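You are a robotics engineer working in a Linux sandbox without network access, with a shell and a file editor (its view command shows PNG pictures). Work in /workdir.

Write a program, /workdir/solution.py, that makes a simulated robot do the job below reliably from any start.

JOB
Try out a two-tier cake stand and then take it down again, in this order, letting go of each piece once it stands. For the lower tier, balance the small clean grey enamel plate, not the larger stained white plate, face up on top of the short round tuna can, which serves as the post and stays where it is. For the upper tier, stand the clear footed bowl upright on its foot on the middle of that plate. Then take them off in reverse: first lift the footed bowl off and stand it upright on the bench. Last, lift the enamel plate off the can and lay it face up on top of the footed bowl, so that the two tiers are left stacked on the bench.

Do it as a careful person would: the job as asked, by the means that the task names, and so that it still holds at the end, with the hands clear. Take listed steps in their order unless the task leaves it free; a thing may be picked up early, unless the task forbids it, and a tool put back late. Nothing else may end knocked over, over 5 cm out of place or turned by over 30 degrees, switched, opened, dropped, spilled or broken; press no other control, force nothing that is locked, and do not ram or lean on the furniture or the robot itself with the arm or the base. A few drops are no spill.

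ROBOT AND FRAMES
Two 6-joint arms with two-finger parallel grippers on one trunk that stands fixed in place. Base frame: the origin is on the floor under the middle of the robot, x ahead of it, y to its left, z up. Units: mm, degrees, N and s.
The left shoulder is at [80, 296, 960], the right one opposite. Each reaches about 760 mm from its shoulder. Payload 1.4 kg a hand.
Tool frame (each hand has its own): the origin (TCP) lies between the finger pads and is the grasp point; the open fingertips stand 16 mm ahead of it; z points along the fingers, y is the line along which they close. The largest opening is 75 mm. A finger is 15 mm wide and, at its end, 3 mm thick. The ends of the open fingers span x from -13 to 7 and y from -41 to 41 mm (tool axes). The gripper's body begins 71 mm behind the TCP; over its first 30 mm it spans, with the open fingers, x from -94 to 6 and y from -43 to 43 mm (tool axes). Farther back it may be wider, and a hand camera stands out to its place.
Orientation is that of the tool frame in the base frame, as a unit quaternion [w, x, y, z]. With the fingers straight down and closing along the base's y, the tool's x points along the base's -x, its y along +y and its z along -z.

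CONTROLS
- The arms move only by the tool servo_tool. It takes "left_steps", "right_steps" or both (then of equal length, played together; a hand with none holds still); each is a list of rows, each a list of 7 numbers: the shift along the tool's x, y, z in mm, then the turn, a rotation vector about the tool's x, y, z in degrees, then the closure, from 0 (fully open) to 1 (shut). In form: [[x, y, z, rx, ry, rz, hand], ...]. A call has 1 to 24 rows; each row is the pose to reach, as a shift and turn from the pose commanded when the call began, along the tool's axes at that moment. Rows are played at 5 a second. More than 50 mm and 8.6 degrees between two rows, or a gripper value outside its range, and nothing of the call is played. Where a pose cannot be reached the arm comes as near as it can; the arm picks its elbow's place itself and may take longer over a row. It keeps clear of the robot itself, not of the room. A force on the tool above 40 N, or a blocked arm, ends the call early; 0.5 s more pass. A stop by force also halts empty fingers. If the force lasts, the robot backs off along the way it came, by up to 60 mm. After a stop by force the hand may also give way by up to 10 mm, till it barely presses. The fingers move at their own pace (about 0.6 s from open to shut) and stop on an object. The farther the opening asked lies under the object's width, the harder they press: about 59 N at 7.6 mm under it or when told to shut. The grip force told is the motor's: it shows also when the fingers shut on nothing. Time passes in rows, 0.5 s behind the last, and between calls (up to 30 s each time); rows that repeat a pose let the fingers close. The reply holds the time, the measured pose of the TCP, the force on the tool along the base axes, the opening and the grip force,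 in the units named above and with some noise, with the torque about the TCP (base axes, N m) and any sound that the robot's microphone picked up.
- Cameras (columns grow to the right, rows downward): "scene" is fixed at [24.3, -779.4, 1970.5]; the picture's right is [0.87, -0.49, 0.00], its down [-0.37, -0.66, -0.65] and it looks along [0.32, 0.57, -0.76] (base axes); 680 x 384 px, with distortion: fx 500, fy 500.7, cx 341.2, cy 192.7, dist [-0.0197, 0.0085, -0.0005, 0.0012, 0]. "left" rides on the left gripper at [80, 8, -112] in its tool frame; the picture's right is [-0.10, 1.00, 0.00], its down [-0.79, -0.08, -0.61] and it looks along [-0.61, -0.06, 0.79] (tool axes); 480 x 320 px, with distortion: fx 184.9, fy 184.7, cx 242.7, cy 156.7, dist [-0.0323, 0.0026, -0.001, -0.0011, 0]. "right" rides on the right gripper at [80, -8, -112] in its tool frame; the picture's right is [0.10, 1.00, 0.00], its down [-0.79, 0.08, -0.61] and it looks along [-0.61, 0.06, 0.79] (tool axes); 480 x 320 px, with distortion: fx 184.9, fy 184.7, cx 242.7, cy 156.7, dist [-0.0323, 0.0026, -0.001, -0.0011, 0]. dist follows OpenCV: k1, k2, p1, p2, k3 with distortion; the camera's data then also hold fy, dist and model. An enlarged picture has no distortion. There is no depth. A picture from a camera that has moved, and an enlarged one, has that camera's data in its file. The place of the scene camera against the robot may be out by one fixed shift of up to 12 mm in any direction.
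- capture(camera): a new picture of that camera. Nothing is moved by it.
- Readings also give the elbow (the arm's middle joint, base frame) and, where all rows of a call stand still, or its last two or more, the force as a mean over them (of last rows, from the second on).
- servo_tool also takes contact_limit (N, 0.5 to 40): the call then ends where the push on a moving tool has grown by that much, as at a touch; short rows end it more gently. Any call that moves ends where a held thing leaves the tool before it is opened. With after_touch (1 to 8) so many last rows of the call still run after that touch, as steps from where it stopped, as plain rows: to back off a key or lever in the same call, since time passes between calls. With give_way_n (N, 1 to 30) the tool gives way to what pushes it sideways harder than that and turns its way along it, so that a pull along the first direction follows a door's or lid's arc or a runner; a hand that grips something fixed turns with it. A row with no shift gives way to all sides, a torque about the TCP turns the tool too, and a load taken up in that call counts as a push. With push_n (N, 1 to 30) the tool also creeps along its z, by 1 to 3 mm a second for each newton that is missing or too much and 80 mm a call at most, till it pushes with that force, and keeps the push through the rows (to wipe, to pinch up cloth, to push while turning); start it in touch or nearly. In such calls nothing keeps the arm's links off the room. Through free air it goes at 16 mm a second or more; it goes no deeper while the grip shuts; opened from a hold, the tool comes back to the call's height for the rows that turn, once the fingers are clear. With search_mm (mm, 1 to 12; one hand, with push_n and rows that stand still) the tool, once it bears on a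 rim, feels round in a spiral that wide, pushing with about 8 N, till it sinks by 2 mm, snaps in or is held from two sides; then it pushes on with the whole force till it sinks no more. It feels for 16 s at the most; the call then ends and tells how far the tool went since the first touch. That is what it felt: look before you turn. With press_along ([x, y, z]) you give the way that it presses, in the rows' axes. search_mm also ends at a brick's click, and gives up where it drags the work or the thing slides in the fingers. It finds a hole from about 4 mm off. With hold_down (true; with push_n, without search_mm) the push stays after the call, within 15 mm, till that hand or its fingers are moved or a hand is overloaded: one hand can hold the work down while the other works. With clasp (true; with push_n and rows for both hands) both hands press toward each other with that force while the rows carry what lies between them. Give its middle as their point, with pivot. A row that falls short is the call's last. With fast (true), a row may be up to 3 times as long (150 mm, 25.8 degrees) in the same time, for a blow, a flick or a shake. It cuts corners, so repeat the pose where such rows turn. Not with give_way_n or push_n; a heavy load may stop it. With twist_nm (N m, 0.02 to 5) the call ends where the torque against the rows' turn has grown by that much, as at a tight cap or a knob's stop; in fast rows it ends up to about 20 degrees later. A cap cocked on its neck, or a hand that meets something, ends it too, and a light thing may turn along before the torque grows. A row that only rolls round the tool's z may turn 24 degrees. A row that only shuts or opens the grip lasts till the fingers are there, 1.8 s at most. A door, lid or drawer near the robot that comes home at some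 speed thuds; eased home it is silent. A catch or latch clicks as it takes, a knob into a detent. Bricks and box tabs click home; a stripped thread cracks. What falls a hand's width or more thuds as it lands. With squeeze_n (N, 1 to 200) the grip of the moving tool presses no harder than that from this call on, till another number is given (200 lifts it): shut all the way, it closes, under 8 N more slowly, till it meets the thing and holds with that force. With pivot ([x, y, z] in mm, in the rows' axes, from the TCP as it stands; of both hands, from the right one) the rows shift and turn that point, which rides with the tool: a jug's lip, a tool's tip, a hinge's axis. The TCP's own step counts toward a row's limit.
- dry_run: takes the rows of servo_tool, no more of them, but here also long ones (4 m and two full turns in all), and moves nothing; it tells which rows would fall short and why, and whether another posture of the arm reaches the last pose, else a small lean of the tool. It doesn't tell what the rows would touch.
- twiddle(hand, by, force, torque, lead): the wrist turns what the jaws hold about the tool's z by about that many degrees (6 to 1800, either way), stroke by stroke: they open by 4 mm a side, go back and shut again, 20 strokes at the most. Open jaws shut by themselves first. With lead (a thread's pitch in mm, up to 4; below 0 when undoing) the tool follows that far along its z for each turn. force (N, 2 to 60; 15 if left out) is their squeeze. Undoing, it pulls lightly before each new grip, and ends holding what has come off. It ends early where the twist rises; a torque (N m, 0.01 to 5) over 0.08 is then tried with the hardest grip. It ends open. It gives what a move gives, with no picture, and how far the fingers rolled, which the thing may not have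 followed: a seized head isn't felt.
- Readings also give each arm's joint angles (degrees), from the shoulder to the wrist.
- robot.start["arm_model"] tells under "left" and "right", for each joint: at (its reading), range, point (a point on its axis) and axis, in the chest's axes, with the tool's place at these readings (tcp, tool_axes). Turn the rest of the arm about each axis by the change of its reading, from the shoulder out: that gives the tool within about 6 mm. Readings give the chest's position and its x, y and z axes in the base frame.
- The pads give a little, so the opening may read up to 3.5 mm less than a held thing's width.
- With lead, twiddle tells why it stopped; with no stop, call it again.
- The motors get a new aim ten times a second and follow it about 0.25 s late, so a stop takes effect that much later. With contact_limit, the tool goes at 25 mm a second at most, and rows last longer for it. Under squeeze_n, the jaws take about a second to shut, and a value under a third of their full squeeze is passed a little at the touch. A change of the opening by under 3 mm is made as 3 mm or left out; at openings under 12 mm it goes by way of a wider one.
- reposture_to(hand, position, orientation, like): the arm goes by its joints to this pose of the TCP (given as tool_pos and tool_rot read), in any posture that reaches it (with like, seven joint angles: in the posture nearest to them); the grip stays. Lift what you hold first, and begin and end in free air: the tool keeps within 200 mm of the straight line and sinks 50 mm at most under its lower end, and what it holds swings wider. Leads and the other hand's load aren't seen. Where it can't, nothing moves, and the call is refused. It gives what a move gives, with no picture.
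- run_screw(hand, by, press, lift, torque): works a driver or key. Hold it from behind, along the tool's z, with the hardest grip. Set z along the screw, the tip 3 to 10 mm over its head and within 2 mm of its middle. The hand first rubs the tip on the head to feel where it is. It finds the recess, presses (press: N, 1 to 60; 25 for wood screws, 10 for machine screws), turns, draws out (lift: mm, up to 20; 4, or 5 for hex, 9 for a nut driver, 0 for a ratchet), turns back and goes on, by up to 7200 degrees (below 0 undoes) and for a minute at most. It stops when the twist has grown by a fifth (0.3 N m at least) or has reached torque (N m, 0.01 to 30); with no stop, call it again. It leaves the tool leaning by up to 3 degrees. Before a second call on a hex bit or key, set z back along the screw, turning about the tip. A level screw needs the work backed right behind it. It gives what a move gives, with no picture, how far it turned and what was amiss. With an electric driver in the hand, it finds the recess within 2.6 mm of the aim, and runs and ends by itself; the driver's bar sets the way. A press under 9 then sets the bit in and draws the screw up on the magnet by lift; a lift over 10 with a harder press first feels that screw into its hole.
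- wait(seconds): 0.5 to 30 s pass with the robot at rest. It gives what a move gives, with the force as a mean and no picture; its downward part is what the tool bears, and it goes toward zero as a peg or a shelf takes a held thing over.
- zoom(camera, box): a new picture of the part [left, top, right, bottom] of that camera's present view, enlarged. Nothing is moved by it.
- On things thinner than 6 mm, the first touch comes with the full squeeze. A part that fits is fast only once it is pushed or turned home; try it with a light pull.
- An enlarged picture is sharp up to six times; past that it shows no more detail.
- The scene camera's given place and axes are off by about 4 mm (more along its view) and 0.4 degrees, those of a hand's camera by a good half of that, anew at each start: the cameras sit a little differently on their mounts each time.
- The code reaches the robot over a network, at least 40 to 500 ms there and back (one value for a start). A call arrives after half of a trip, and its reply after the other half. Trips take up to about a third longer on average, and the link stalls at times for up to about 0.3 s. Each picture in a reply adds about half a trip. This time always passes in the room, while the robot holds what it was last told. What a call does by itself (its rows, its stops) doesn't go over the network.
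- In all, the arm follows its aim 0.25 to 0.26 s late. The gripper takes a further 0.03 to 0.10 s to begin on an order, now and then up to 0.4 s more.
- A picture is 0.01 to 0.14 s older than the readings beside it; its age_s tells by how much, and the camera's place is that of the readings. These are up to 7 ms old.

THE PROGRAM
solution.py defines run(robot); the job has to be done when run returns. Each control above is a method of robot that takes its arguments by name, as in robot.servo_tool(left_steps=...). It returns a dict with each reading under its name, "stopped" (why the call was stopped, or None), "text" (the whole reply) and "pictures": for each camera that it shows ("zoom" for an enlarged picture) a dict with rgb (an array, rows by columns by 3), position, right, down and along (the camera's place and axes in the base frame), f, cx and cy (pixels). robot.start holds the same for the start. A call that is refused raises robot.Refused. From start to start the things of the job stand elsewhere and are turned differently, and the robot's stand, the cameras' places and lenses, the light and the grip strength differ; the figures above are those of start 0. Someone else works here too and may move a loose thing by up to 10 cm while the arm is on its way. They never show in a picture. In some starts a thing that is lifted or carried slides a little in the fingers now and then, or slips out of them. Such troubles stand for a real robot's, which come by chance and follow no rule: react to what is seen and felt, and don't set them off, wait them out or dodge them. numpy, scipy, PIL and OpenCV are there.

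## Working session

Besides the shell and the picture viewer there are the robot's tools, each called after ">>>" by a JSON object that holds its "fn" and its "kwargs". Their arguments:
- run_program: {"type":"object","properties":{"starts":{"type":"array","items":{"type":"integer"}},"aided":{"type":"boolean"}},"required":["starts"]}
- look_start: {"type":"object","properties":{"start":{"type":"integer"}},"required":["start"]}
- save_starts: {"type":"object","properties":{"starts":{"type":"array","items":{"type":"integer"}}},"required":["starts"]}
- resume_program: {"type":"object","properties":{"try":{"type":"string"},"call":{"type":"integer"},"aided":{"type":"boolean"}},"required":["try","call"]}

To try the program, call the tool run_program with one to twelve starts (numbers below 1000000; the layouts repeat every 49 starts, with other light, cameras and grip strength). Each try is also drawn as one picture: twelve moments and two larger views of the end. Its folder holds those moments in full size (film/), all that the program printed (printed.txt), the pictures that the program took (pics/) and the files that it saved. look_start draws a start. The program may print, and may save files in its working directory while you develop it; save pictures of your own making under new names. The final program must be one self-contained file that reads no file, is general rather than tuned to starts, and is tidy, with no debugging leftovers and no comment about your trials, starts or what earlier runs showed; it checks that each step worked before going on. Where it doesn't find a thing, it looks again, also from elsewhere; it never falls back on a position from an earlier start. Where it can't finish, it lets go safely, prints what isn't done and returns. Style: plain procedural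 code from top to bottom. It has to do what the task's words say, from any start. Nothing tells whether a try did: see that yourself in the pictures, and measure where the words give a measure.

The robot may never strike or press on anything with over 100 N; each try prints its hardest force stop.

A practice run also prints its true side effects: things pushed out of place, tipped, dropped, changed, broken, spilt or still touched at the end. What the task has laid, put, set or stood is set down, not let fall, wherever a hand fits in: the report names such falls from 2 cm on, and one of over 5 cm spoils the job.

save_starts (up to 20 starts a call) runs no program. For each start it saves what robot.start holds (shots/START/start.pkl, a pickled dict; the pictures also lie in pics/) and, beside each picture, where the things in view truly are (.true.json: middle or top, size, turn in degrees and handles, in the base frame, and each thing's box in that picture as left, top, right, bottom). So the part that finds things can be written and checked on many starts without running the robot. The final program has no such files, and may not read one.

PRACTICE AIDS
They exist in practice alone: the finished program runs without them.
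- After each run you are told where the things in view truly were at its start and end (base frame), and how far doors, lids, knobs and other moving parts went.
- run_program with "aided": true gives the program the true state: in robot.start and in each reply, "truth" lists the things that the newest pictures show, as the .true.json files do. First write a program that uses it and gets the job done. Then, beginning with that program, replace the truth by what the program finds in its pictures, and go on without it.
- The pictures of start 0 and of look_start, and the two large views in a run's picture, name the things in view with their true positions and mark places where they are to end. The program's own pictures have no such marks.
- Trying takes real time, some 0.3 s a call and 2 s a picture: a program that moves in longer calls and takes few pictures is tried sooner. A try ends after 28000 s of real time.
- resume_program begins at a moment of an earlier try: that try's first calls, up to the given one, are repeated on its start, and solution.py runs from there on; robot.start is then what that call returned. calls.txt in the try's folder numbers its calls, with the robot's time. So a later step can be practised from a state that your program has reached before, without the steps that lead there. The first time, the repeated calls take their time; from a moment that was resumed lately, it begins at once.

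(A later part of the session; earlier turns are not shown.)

```bash
cd /workdir && ls -la . src dev runs | head -120
```

```text
.:
total 48
drwxr-xr-x  9 agent agent 4096 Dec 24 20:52 .
drwxr-xr-x 22 root  root  4096 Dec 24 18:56 ..
drwxr-xr-x  2 agent agent 4096 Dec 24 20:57 dev
drwxr-xr-x  2 agent agent 4096 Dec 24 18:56 pics
drwxr-xr-x 26 agent agent 4096 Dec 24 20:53 runs
drwxr-xr-x 62 agent agent 4096 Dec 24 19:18 shots
-rw-r--r--  1 agent agent 5469 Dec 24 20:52 solution.py
drwxr-xr-x  2 agent agent 4096 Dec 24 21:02 src
drwxr-xr-x  3 agent agent 4096 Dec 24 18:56 start0
drwxr-xr-x  2 agent agent 4096 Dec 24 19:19 view

dev:
total 60
drwxr-xr-x 2 agent agent 4096 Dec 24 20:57 .
drwxr-xr-x 9 agent agent 4096 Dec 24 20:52 ..
-rw-r--r-- 1 agent agent  234 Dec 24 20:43 e1.py
-rw-r--r-- 1 agent agent 2891 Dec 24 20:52 e2.py
-rw-r--r-- 1 agent agent  260 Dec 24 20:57 fr.py
-rw-r--r-- 1 agent agent 2521 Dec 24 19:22 kin.py
-rw-r--r-- 1 agent agent 7435 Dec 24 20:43 lib0.py
-rw-r--r-- 1 agent agent  613 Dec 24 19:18 mont.py
-rw-r--r-- 1 agent agent  671 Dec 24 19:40 pics.py
-rw-r--r-- 1 agent agent  817 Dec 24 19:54 t1.py
-rw-r--r-- 1 agent agent  714 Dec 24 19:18 tab.py
-rw-r--r-- 1 agent agent 5601 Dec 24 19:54 vis.py
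-rw-r--r-- 1 agent agent 2118 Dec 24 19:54 vz.py

runs:
total 104
drwxr-xr-x 26 agent agent 4096 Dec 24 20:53 .
drwxr-xr-x  9 agent agent 4096 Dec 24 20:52 ..
drwxr-xr-x  3 agent agent 4096 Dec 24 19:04 002_start1
drwxr-xr-x  4 agent agent 4096 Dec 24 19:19 005_start3
drwxr-xr-x  4 agent agent 4096 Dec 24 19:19 005_start49
drwxr-xr-x  4 agent agent 4096 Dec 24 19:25 006_start0
drwxr-xr-x  4 agent agent 4096 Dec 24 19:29 007_start0
drwxr-xr-x  4 agent agent 4096 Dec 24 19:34 008_start0
drwxr-xr-x  4 agent agent 4096 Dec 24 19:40 009_start0
drwxr-xr-x  4 agent agent 4096 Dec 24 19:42 010_start0
drwxr-xr-x  4 agent agent 4096 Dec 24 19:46 011_start0
drwxr-xr-x  4 agent agent 4096 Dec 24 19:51 012_start0
drwxr-xr-x  4 agent agent 4096 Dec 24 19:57 013_start0
drwxr-xr-x  4 agent agent 4096 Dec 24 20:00 014_start0
drwxr-xr-x  4 agent agent 4096 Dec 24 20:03 015_start0
drwxr-xr-x  4 agent agent 4096 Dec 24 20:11 016_start0
drwxr-xr-x  4 agent agent 4096 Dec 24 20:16 017_start0
drwxr-xr-x  4 agent agent 4096 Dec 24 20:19 018_start0
drwxr-xr-x  4 agent agent 4096 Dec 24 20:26 019_start0
drwxr-xr-x  4 agent agent 4096 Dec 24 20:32 020_start0
drwxr-xr-x  4 agent agent 4096 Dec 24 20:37 021_start0
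drwxr-xr-x  4 agent agent 4096 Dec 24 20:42 022_start0
drwxr-xr-x  4 agent agent 4096 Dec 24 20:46 023_start0
drwxr-xr-x  4 agent agent 4096 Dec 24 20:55 024_start1
drwxr-xr-x  4 agent agent 4096 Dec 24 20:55 024_start26
drwxr-xr-x  4 agent agent 4096 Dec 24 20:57 024_start9

src:
total 44
drwxr-xr-x 2 agent agent  4096 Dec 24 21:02 .
drwxr-xr-x 9 agent agent  4096 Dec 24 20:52 ..
-rw-r--r-- 1 agent agent  2342 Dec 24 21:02 a_head.py
-rw-r--r-- 1 agent agent  4638 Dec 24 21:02 b_kin.py
-rw-r--r-- 1 agent agent  5822 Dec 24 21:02 c_move.py
-rw-r--r-- 1 agent agent 10086 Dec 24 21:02 d_see.py
-rw-r--r-- 1 agent agent  2564 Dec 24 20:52 kin.py
```

```bash
cd /workdir && cat src/a_head.py src/b_kin.py src/c_move.py
```

```text
"""Build a two-tier cake stand from a can, a plate and a footed bowl, then restack it the other way up.

Every thing is a body of revolution. Its pose (middle of its base, axis) is found by fitting its
outline to the edges in a hand camera's picture. A hand grasps by its own camera, and sets down
while the other hand's camera watches both the held thing and its support. Units: mm, degrees.
"""
from types import SimpleNamespace

import cv2
import numpy as np
from scipy.spatial.transform import Rotation

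UP = np.array([0.0, 0.0, 1.0])
BENCH, BENCH_FRONT, BENCH_BACK = 900.0, 320.0, 720.0
SIDE = {"left": 1, "right": -1}
OTHER = {"left": "right", "right": "left"}

WRIST = np.array([-44.0, 0.0, -166.3])
TOOL_AT_REST = np.array([[0.0, 0.0, 1.0], [0.0, 1.0, 0.0], [-1.0, 0.0, 0.0]])
UPPER_ARM, FOREARM, FOREARM_BEND, WRIST_LINK = 264.0, 252.2, np.radians(13.76), 74.0
JOINT_LOW = np.radians([-140, -86, -80, -87, -80, -116])
JOINT_HIGH = np.radians([140, 116, 83, 87, 80, 116])
# Balls that cover the hand: x, y, z in the tool frame, and radius.
HAND_BALLS = np.array([[-3, 0, 0, 18], [-15, 0, -28, 27], [-35, 0, -58, 40], [-44, 0, -98, 55],
                       [-44, 0, -135, 48], [-44, 0, -166, 48], [35, 0, -118, 16], [80, 0, -116, 24]], float)
BALL_RADII = np.r_[HAND_BALLS[:, 3], 45, 38, 38, 38, 45]

# rings: radius, height, roundness (below 0: the inner edge), arc seen (degrees from the viewer), points.
# flank: the straight part of the wall as (radius, height) at both ends.
SHAPES = {
    "plate": SimpleNamespace(radius=83, height=26, flank=None, sure=0.45,
                             rings=[(81.8, 24.5, 1.3, 180, 72), (81.8, 24.5, -1.3, 60, 16), (49.5, 2, 2, 50, 12)]),
    "can": SimpleNamespace(radius=42.5, height=38, flank=[(42, 3), (42, 35)], sure=0.45,
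                           rings=[(41.5, 37, 1, 180, 48), (41.5, 1, 1, 75, 20)]),
    "bowl": SimpleNamespace(radius=89, height=157, flank=[(77, 78), (88.3, 155)], sure=0.3,
                            rings=[(87.5, 157, 0, 180, 64), (63, 76, 14, 70, 32), (55.5, 1, 0, 180, 24)]),
}
# Height of a thing's base over the base of its support.
SEAT = {("plate", "can"): 38.0, ("bowl", "plate"): 10.0, ("plate", "bowl"): 122.0}
EDGE_DIRECTIONS = 12

state = SimpleNamespace()


class Trouble(Exception):
    """A step did not work out and has to be begun again."""


# ---------------------------------------------------------------- geometry and kinematics

def unit(v):
    v = np.asarray(v, float)
    return v / np.linalg.norm(v, axis=-1, keepdims=True)


def heading(bearing):
    return np.array([np.cos(np.radians(bearing)), np.sin(np.radians(bearing)), 0.0])


def bearing_of(v):
    return np.degrees(np.arctan2(v[1], v[0]))


def angle_between(a, b):
    return np.degrees(np.arccos(np.clip(np.dot(a, b), -1, 1)))


def flat_distance(a, b):
    return np.hypot(*(a - b)[:2])


def turn(vector):
    return Rotation.from_rotvec(vector).as_matrix()


def turn_between(start, end):
    return Rotation.from_matrix(end @ np.swapaxes(start, -1, -2)).as_rotvec()


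def tilt_onto(a, b):
    """The smallest rotation that takes direction a to direction b."""
    axis = np.cross(a, b)
    return turn(axis * np.radians(angle_between(a, b)) / max(np.linalg.norm(axis), 1e-9))


def tool_axes(z, y):
    z = unit(z)
    y = unit(y - z * np.dot(y, z))
    return np.column_stack([np.cross(y, z), y, z])


def sloped(bearing, slope):
    """The direction along a bearing that points down by slope degrees."""
    return heading(bearing) * np.cos(np.radians(slope)) - UP * np.sin(np.radians(slope))


def arm_root(hand):
    return np.array([60.0, 300.0 * SIDE[hand], 960.0])


def joints_for(hand, p, rot):
    """Joint angles (radians, elbow up) for tool poses; out of reach shows as an elbow past its limit."""
    wrist = p + rot @ WRIST - arm_root(hand)
    swing = np.arctan2(wrist[..., 1], wrist[..., 0])
    m = turn(-swing[..., None] * UP) @ rot @ TOOL_AT_REST.T
    pitch, roll = np.arctan2(-m[..., 2, 0], m[..., 0, 0]), np.arctan2(-m[..., 1, 2], m[..., 1, 1])
    yaw = np.arcsin(np.clip(m[..., 1, 0], -1, 1))
    out = np.hypot(wrist[..., 0], wrist[..., 1]) - 20 - WRIST_LINK * np.cos(pitch)
    high = wrist[..., 2] + WRIST_LINK * np.sin(pitch)
    span = (out ** 2 + high ** 2 - UPPER_ARM ** 2 - FOREARM ** 2) / (2 * UPPER_ARM * FOREARM)
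    bend = np.arccos(np.clip(span, -1, 1)) - np.maximum(span - 1, 0)
    shoulder = np.arctan2(out, high) - np.arctan2(FOREARM * np.sin(bend), UPPER_ARM + FOREARM * np.cos(bend))
    elbow = bend + FOREARM_BEND - np.pi / 2
    return np.stack([swing, shoulder, elbow, pitch - shoulder - elbow, yaw, roll], -1)


def arm_at(hand, joints):
    """Tool position, tool axes and the middles of the balls that cover hand and forearm."""
    swing, shoulder, elbow, bend, yaw, roll = np.moveaxis(joints, -1, 0)
    out = np.stack([np.cos(swing), np.sin(swing), 0 * swing], -1)
    pitch = shoulder + elbow + bend
    points = [arm_root(hand) + 20 * out]
    for length, lean in ((UPPER_ARM, shoulder), (FOREARM, shoulder + elbow + np.pi / 2 - FOREARM_BEND),
                         (WRIST_LINK, pitch + np.pi / 2)):
        points.append(points[-1] + length * (np.sin(lean)[..., None] * out + np.cos(lean)[..., None] * UP))
    wrist = Rotation.from_euler("YZX", np.stack([pitch, yaw, roll], -1)).as_matrix()
    rot = turn(swing[..., None] * UP) @ wrist @ TOOL_AT_REST
    p = points[3] - rot @ WRIST
    in_hand = p[..., None, :] + HAND_BALLS[:, :3] @ np.swapaxes(rot, -1, -2)
    in_arm = points[2][..., None, :] + np.linspace(0, 1, 5)[:, None] * (points[1] - points[2])[..., None, :]
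    return p, rot, np.concatenate([in_hand, in_arm], -2)


def joint_room(joints):
    return np.degrees(np.minimum(joints - JOINT_LOW, JOINT_HIGH - joints).min(-1))


def clearance(balls, ignore=(), other_arm=(), floor=BENCH):
    """Least distance of the balls from the bench, the clutter at its back, the things and other balls."""
    x, z = balls[..., 0], balls[..., 2]
    gaps = [np.maximum(BENCH_FRONT - x, z - floor), np.maximum(BENCH_BACK - x, z - BENCH - 120)]
    for name, base in state.place.items():
        if name not in ignore:
            aside = np.linalg.norm((balls - base)[..., :2], axis=-1) - SHAPES[name].radius
            above = z - base[2] - SHAPES[name].height
            gaps.append(np.where((aside > 0) & (above > 0), np.hypot(aside, above), np.maximum(aside, above)))
    for others in other_arm:
        gaps.append((np.linalg.norm(balls[..., None, :] - others, axis=-1) - BALL_RADII).min(-1) - 15)
    return (np.min(gaps, 0) - BALL_RADII).min(-1)


def ease(hand, poses, **obstacles):
    """For each pose: 1 if it is well inside the joints' range and clear of all else, below 0 if impossible."""
    joints = joints_for(hand, np.array([p for p, _ in poses]), np.array([rot for _, rot in poses]))
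    room = np.minimum(joint_room(joints) / 14, (clearance(arm_at(hand, joints)[2], **obstacles) - 5) / 45)
    return np.minimum(room, 1)


# ---------------------------------------------------------------- moving

def take_readings(reply):
    state.reading.update({key: value for key, value in reply.items() if key.startswith(tuple(SIDE))})
    return reply


def measured(hand):
    w, x, y, z = state.reading[hand + "_tool_rot"]
    return np.array(state.reading[hand + "_tool_pos"], float), Rotation.from_quat([x, y, z, w]).as_matrix()


def opening(hand):
    return state.reading[hand + "_width"]


def balls_of(hand, pose=None):
    return arm_at(hand, joints_for(hand, *(pose or measured(hand))))[2]


def send(hand, poses):
    """Command the poses, one a row, and keep track of the commanded pose."""
    poses = poses + poses[-1:]
    for first in range(0, len(poses), 24):
        p0, rot0 = state.command[hand]
        part = poses[first:first + 24]
        rows = [[*map(float, rot0.T @ (p - p0)), *map(float, np.degrees(rot0.T @ turn_between(rot0, rot))),
                 state.closure[hand]] for p, rot in part]
        reply = take_readings(state.robot.servo_tool(**{hand + "_steps": rows}))
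        state.command[hand] = part[-1]
        if reply["stopped"] or np.linalg.norm(part[-1][0] - measured(hand)[0]) > 45:
            state.command[hand] = measured(hand)
            raise Trouble(f"the {hand} hand was stopped: {reply['stopped'] or 'it fell short'}")


def set_opening(hand, width):
    state.closure[hand] = float(1 - width / 75)
    send(hand, [state.command[hand]] * 2)


def eased(length, step):
    """Shares of a way, one a row, that begin and end slowly."""
    rows = int(1.5 * length / step) + 1
    share = np.arange(1, rows + 1) / rows
    return share * share * (3 - 2 * share)


def straight_path(start, end, step):
    (p0, rot0), (p1, rot1) = start, end
    swing = turn_between(rot0, rot1)
    length = max(np.linalg.norm(p1 - p0), 250 * np.linalg.norm(swing))
    return [(p0 + share * (p1 - p0), turn(share * swing) @ rot0) for share in eased(length, step)]


def glide(hand, p, rot, step=25):
    """Move the commanded pose in a straight line."""
    path = straight_path(state.command[hand], (p, rot), step)
    if joint_room(joints_for(hand, p, rot)) < -1:
        raise Trouble(f"the {hand} hand cannot reach that far")
    send(hand, path)


def shift(hand, by, step=25):
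    p, rot = state.command[hand]
    glide(hand, p + by, rot, step)


def reach(hand, p, rot, step=20, tries=3):
    """Move in a straight line until the measured pose is there, making up for sag and friction."""
    for _ in range(tries):
        (p_now, rot_now), (p_told, rot_told) = measured(hand), state.command[hand]
        glide(hand, p + np.clip(p_told - p_now, -14, 14), rot_told @ rot_now.T @ rot, step)
        if np.linalg.norm(measured(hand)[0] - p) < 1.5:
            break


def travel(hand, p, rot):
    """Take an empty hand to a pose by the first route that is clear, or else by the clearest."""
    def joints(pose, lift=0):
        return np.clip(joints_for(hand, pose[0] + lift * UP, pose[1]), JOINT_LOW, JOINT_HIGH)

    start, end, rest = state.command[hand], (p, rot), rest_pose(hand)
    vias = [[]]
    for lift in (70, 150):
        vias += [[joints(start, lift)], [joints(end, lift)], [joints(start, lift), joints(end, lift)]]
    vias += [[joints(rest)], [joints(start, 90), joints(rest), joints(end, 90)]]
    routes = []
    for via in vias:
        corners = [joints_for(hand, *start), *via, joints(end)]
        route = []
        for a, b in zip(corners, corners[1:]):
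            points, rots, _ = arm_at(hand, np.linspace(a, b, 21))
            fastest = max(np.linalg.norm(np.diff(points, axis=0), axis=1).max(),
                          320 * np.linalg.norm(turn_between(rots[:-1], rots[1:]), axis=1).max())
            route += [a + share * (b - a) for share in eased(20 * fastest, 44)]
        points, rots, balls = arm_at(hand, np.array(route))
        gaps = clearance(balls, other_arm=[balls_of(OTHER[hand])])
        routes.append((gaps.min(), list(zip(points, rots))))
        if gaps.min() >= min(45, gaps[0], gaps[-1]) - 4:
            break
    gap, route = max(routes, key=lambda r: r[0])
    if gap < min(0, gaps[0] - 10):
        raise Trouble(f"there is no clear way for the {hand} hand")
    send(hand, route)


def lower_till_it_rests(hand, most):
    """Lower the hand in small steps until it stays behind its command, then take the pressure off."""
    heights = [measured(hand)[0][2]]
    for _ in range(int(most / 4) + 3):
        shift(hand, -4 * UP)
        heights.append(measured(hand)[0][2])
        lag = heights[-1] - state.command[hand][0][2]
        if len(heights) > 3 and heights[-4] - heights[-1] < 4.5 and lag > 6:
            shift(hand, (lag - 2) * UP)
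            return
    raise Trouble(f"the {hand} hand met no support")


def camera_mount(hand):
    """The camera's place and its right, down and along axes, in the tool frame."""
    s = SIDE[hand]
    return np.array([80.0, 8 * s, -112]), unit([[-0.10 * s, 1, 0], [-0.79, -0.08 * s, -0.61], [-0.61, -0.06 * s, 0.79]])


def camera_pose(hand, place, bearing, slope):
    """The tool pose that puts the camera at a place, with the fingers pointing along bearing and slope."""
    rot = tool_axes(sloped(bearing, slope), heading(bearing + 90))
    return np.array(place, float) - rot @ camera_mount(hand)[0], rot


def rest_pose(hand):
    return camera_pose(hand, [110, 380 * SIDE[hand], 1190], 25 * SIDE[hand], 45)


def park(hand):
    if np.linalg.norm(state.command[hand][0] - rest_pose(hand)[0]) > 10:
        travel(hand, *rest_pose(hand))


def leave_start(hand):
    """Draw a hand back and up that starts out low in front of the bench."""
    low = BENCH + 95 - measured(hand)[0][2]
    if low > 0:
        shift(hand, np.array([-65, 0, 0.25 * low]), 40)
        shift(hand, 0.75 * low * UP, 40)
```

```bash
cd /workdir && cat src/d_see.py
```

```text
# ---------------------------------------------------------------- seeing

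def project(picture, points):
    local = (points - picture["position"]) @ np.array([picture["right"], picture["down"], picture["along"]]).T
    depth = np.maximum(local[..., 2], 1.0)
    x, y = local[..., 0] / depth, local[..., 1] / depth
    if "dist" in picture:
        k1, k2, p1, p2, _ = picture["dist"]
        r2 = np.minimum(x * x + y * y, 4)
        scale = 1 + r2 * (k1 + r2 * k2)
        x, y = x * scale + 2 * p1 * x * y + p2 * (r2 + 2 * x * x), y * scale + p1 * (r2 + 2 * y * y) + 2 * p2 * x * y
    return picture["cx"] + picture["f"] * x, picture["cy"] + picture.get("fy", picture["f"]) * y


def own_hand_mask(picture, hand):
    """The pixels that the camera's own hand covers."""
    p, rot = measured(hand)
    half = opening(hand) / 2
    finger = [(8, -1, 17), (8, 4, 17), (-14, -1, 17), (-14, 4, 17), (8, -1, -68), (8, 21, -55), (8, 21, -68),
              (-90, -1, -60), (-90, 21, -60)]
    parts = [[(x, y, z) for x in (7, -94) for y in (43, -43) for z in (-68, -100)]]
    parts += [[(x, side * (half + y), z) for x, y, z in finger] for side in (1, -1)]
    mask = np.zeros(picture["rgb"].shape[:2], np.uint8)
    for part in parts:
        corners = np.column_stack(project(picture, p + np.array(part) @ rot.T))
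        cv2.fillConvexPoly(mask, cv2.convexHull(corners.astype(np.int32)), 1)
    return cv2.dilate(mask, np.ones((7, 7), np.uint8)) > 0


def edge_maps(rgb, hidden):
    """Edge strength (0 to 1) for each edge direction, against the local contrast, at three sharpnesses."""
    image = np.log(rgb.astype(np.float32) + 25)
    y, x = np.mgrid[-7:8, -7:8].astype(np.float32)
    strength = []
    for a in np.arange(EDGE_DIRECTIONS) * np.pi / EDGE_DIRECTIONS:
        along, across = x * np.cos(a) + y * np.sin(a), y * np.cos(a) - x * np.sin(a)
        kernel = across * np.exp(-across ** 2 / 1.62 - along ** 2 / 18)
        strength.append(np.sqrt((cv2.filter2D(image, -1, kernel / np.abs(kernel).sum()) ** 2).mean(2)))
    strength = np.array(strength)
    usual = cv2.GaussianBlur(strength.mean(0), (0, 0), 3) + 2 * np.percentile(strength, 25) + 0.0005
    edges = np.maximum(strength - 0.7 * np.roll(strength, EDGE_DIRECTIONS // 2, 0), 0) / usual
    edges = np.tanh((edges / 2) ** 2).astype(np.float32)
    edges[:, hidden] = edges[:, :2] = edges[:, -2:] = edges[:, :, :2] = edges[:, :, -2:] = 0.15
    maps = [np.array([cv2.GaussianBlur(e, (0, 0), 0.6) for e in edges])]
    edges = np.maximum(edges, 0.8 * np.maximum(np.roll(edges, 1, 0), np.roll(edges, -1, 0)))
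    for radius in (1, 3):
        disc = cv2.getStructuringElement(cv2.MORPH_ELLIPSE, (2 * radius + 1, 2 * radius + 1))
        maps.append(np.array([cv2.GaussianBlur(cv2.dilate(e, disc), (0, 0), 0.4 + 0.5 * radius) for e in edges]))
    return maps


def take_picture(hand, around=None):
    """A picture from a hand's camera, enlarged around some points if they are given."""
    if around is None:
        picture = take_readings(state.robot.capture(camera=hand))["pictures"][hand]
    else:
        p, rot = measured(hand)
        place, axes = camera_mount(hand)
        view = dict(state.lens[hand], position=p + rot @ place, **dict(zip(("right", "down", "along"), axes @ rot.T)))
        u, v = project(view, around)
        u, v = np.clip(u, 0, 480), np.clip(v, 0, 320)
        half = int(np.clip(max(np.ptp(u) / 3, np.ptp(v) / 2), 28, 160)) // 2
        u = int(np.clip((u.min() + u.max()) / 2, 3 * half, 480 - 3 * half))
        v = int(np.clip((v.min() + v.max()) / 2, 2 * half, 320 - 2 * half))
        reply = state.robot.zoom(camera=hand, box=[u - 3 * half, v - 2 * half, u + 3 * half, v + 2 * half])
        picture = take_readings(reply)["pictures"]["zoom"]
    picture = {key: np.array(value) if isinstance(value, list) else value for key, value in picture.items()}
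    picture["edges"] = edge_maps(picture["rgb"], own_hand_mask(picture, hand))
    return picture


def hull_points(thing, base, axis=UP, margin=0):
    """Points on a cylinder around a thing."""
    shape = SHAPES[thing]
    ring = [(shape.radius + margin) * heading(bearing) for bearing in range(0, 360, 30)]
    points = [point + z * UP for z in (-margin, shape.height + margin) for point in ring]
    return base + np.array(points) @ tilt_onto(UP, axis).T


def outline(thing, bases, axes, eye):
    """Points and tangents of a thing's edges as seen from the eye, for many poses at once."""
    shape = SHAPES[thing]
    high = ((eye - bases) * axes).sum(1, keepdims=True)
    toward = eye - bases - high * axes
    far = np.linalg.norm(toward, axis=1, keepdims=True)
    parts = []
    for radius, z, roundness, arc, count in shape.rings:
        t = np.radians(arc) * (np.arange(count) + 0.5 - count / 2) * 2 / count + 0 * far
        out, up = far * np.cos(t) - radius, high - z
        graze = np.arctan2(up, out) - np.arccos(np.clip(abs(roundness) / np.hypot(out, up), 0, 1)) * np.sign(roundness)
        r = radius + abs(roundness) * np.cos(graze)
        parts.append((r * np.cos(t), r * np.sin(t), z + abs(roundness) * np.sin(graze), -np.sin(t), np.cos(t), 0 * t))
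    if shape.flank:
        (r0, z0), (r1, z1) = shape.flank
        z, flare = np.arange(z0 + 2, z1, 4), (r1 - r0) / (z1 - z0)
        r = r0 + flare * (z - z0)
        graze = np.arccos(np.clip((r + flare * (high - z)) / far, -1, 1))
        for t in (graze, -graze):
            parts.append((r * np.cos(t), r * np.sin(t), z + 0 * t, flare * np.cos(t), flare * np.sin(t), 1 + 0 * t))
    values = np.stack([np.concatenate(column, 1) for column in zip(*parts)], -1)
    frame = np.stack([toward / far, np.cross(axes, toward / far), axes], 1)
    return bases[:, None] + values[..., :3] @ frame, values[..., 3:] @ frame


def edge_support(picture, thing, bases, axes, blur):
    """For each pose and outline point, how much of an edge the picture has there."""
    points, tangents = outline(thing, bases, axes, picture["position"])
    (u, v), (u_next, v_next) = project(picture, points), project(picture, points + 0.5 * tangents)
    direction = np.round(np.arctan2(v_next - v, u_next - u) * EDGE_DIRECTIONS / np.pi).astype(int) % EDGE_DIRECTIONS
    edges = picture["edges"][blur]
    rows, columns = edges.shape[1:]
    u, v = np.clip(u, 0, columns - 1.001), np.clip(v, 0, rows - 1.001)
    index = (direction * rows + v.astype(int)) * columns + u.astype(int)
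    u, v, edges = u % 1, v % 1, edges.ravel()
    return ((edges[index] * (1 - u) + edges[index + 1] * u) * (1 - v)
            + (edges[index + columns] * (1 - u) + edges[index + columns + 1] * u) * v)


def fit(picture, thing, base, axis, spread, tilt):
    """The pose near a guess (spread in mm, tilt in degrees) whose outline lies best on the edges."""
    random = np.random.default_rng(0)
    middle = 0.6 * SHAPES[thing].height
    across = tilt_onto(UP, axis)[:, :2].T * np.radians(tilt)

    def poses(x):
        axes = unit(axis + x[:, 3:] @ across)
        return base + spread * x[:, :3] + middle * (axis - axes), axes

    def score(x, blur):
        return edge_support(picture, thing, *poses(x), blur).mean(1) - 0.003 * (x ** 2).sum(1)

    trials = random.normal(size=(4000, 5))
    seeds, results = [], []
    for x in trials[np.argsort(-score(trials, 2))[:200]]:
        if len(seeds) < 4 and all(np.linalg.norm(x - seed) > 0.8 for seed in seeds):
            seeds.append(x)
    for mean in seeds:
        cover = np.eye(5) * 0.25 ** 2
        for blur in [2] * 4 + [1] * 6 + [0] * 8:
            trials = np.vstack([mean, random.multivariate_normal(mean, cover, 150)])
            best = trials[np.argsort(-score(trials, blur))[:20]]
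            cover = 0.3 * cover + 0.7 * (best - mean).T @ (best - mean) / len(best)
            mean = best.mean(0)
        results.append(mean)
    results = np.array(results)
    bases, axes = poses(results[[np.argmax(score(results, 0))]])
    return SimpleNamespace(base=bases[0], axis=axes[0], score=edge_support(picture, thing, bases, axes, 0).mean())


def look(hand, thing, base, axis=UP, spread=12, tilt=4):
    """Enlarge the place where a thing should be and fit it there; None if it is not seen."""
    picture = take_picture(hand, hull_points(thing, base, axis, 8 + 1.2 * spread))
    seen = fit(picture, thing, base, axis, spread, tilt)
    return seen if seen.score > SHAPES[thing].sure else None


def likely_places(picture, thing, low, high):
    """The best places for an upright thing in a box, best first."""
    grid = np.mgrid[low[0]:high[0]:8, low[1]:high[1]:8, low[2]:high[2] + 1:16].reshape(3, -1).T.astype(float)
    parts = np.array_split(grid, len(grid) // 2000 + 1)
    scores = np.concatenate([edge_support(picture, thing, part, UP + 0 * part, 2).mean(1) for part in parts])
    found = []
    for place in grid[np.argsort(-scores)[:1500]]:
        ray = unit(place - picture["position"])
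        if len(found) < 5 and all(angle_between(ray, unit(other - picture["position"])) > 4 for other in found):
            found.append(place)
    return found


def search(hand, thing, low, high):
    """Find a thing whose base lies in a box, from where the hand is; its size must suit that height."""
    picture = take_picture(hand)
    slack = 32 * UP
    guesses = [fit(picture, thing, place, UP, 12, 4) for place in likely_places(picture, thing, low - slack, high + slack)]
    for guess in sorted(guesses, key=lambda g: -g.score)[:3]:
        seen = look(hand, thing, guess.base, guess.axis, 10, 3)
        if seen:
            seen.height = picture["position"][2] + np.dot(seen.base - picture["position"], seen.axis)
            if low[2] - 28 < seen.height < high[2] + 28:
                return seen
    return None


def true_place(hand, seen, height):
    """Where a seen thing stands, with the camera's error in pitch taken out by its known height."""
    p, rot = measured(hand)
    eye = p + rot @ camera_mount(hand)[0]
    ray = seen.base - eye
    far = np.sqrt(max(np.dot(ray, ray) - (height - eye[2]) ** 2, 0))
    return np.r_[(eye + far * heading(bearing_of(ray)))[:2], height]
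```

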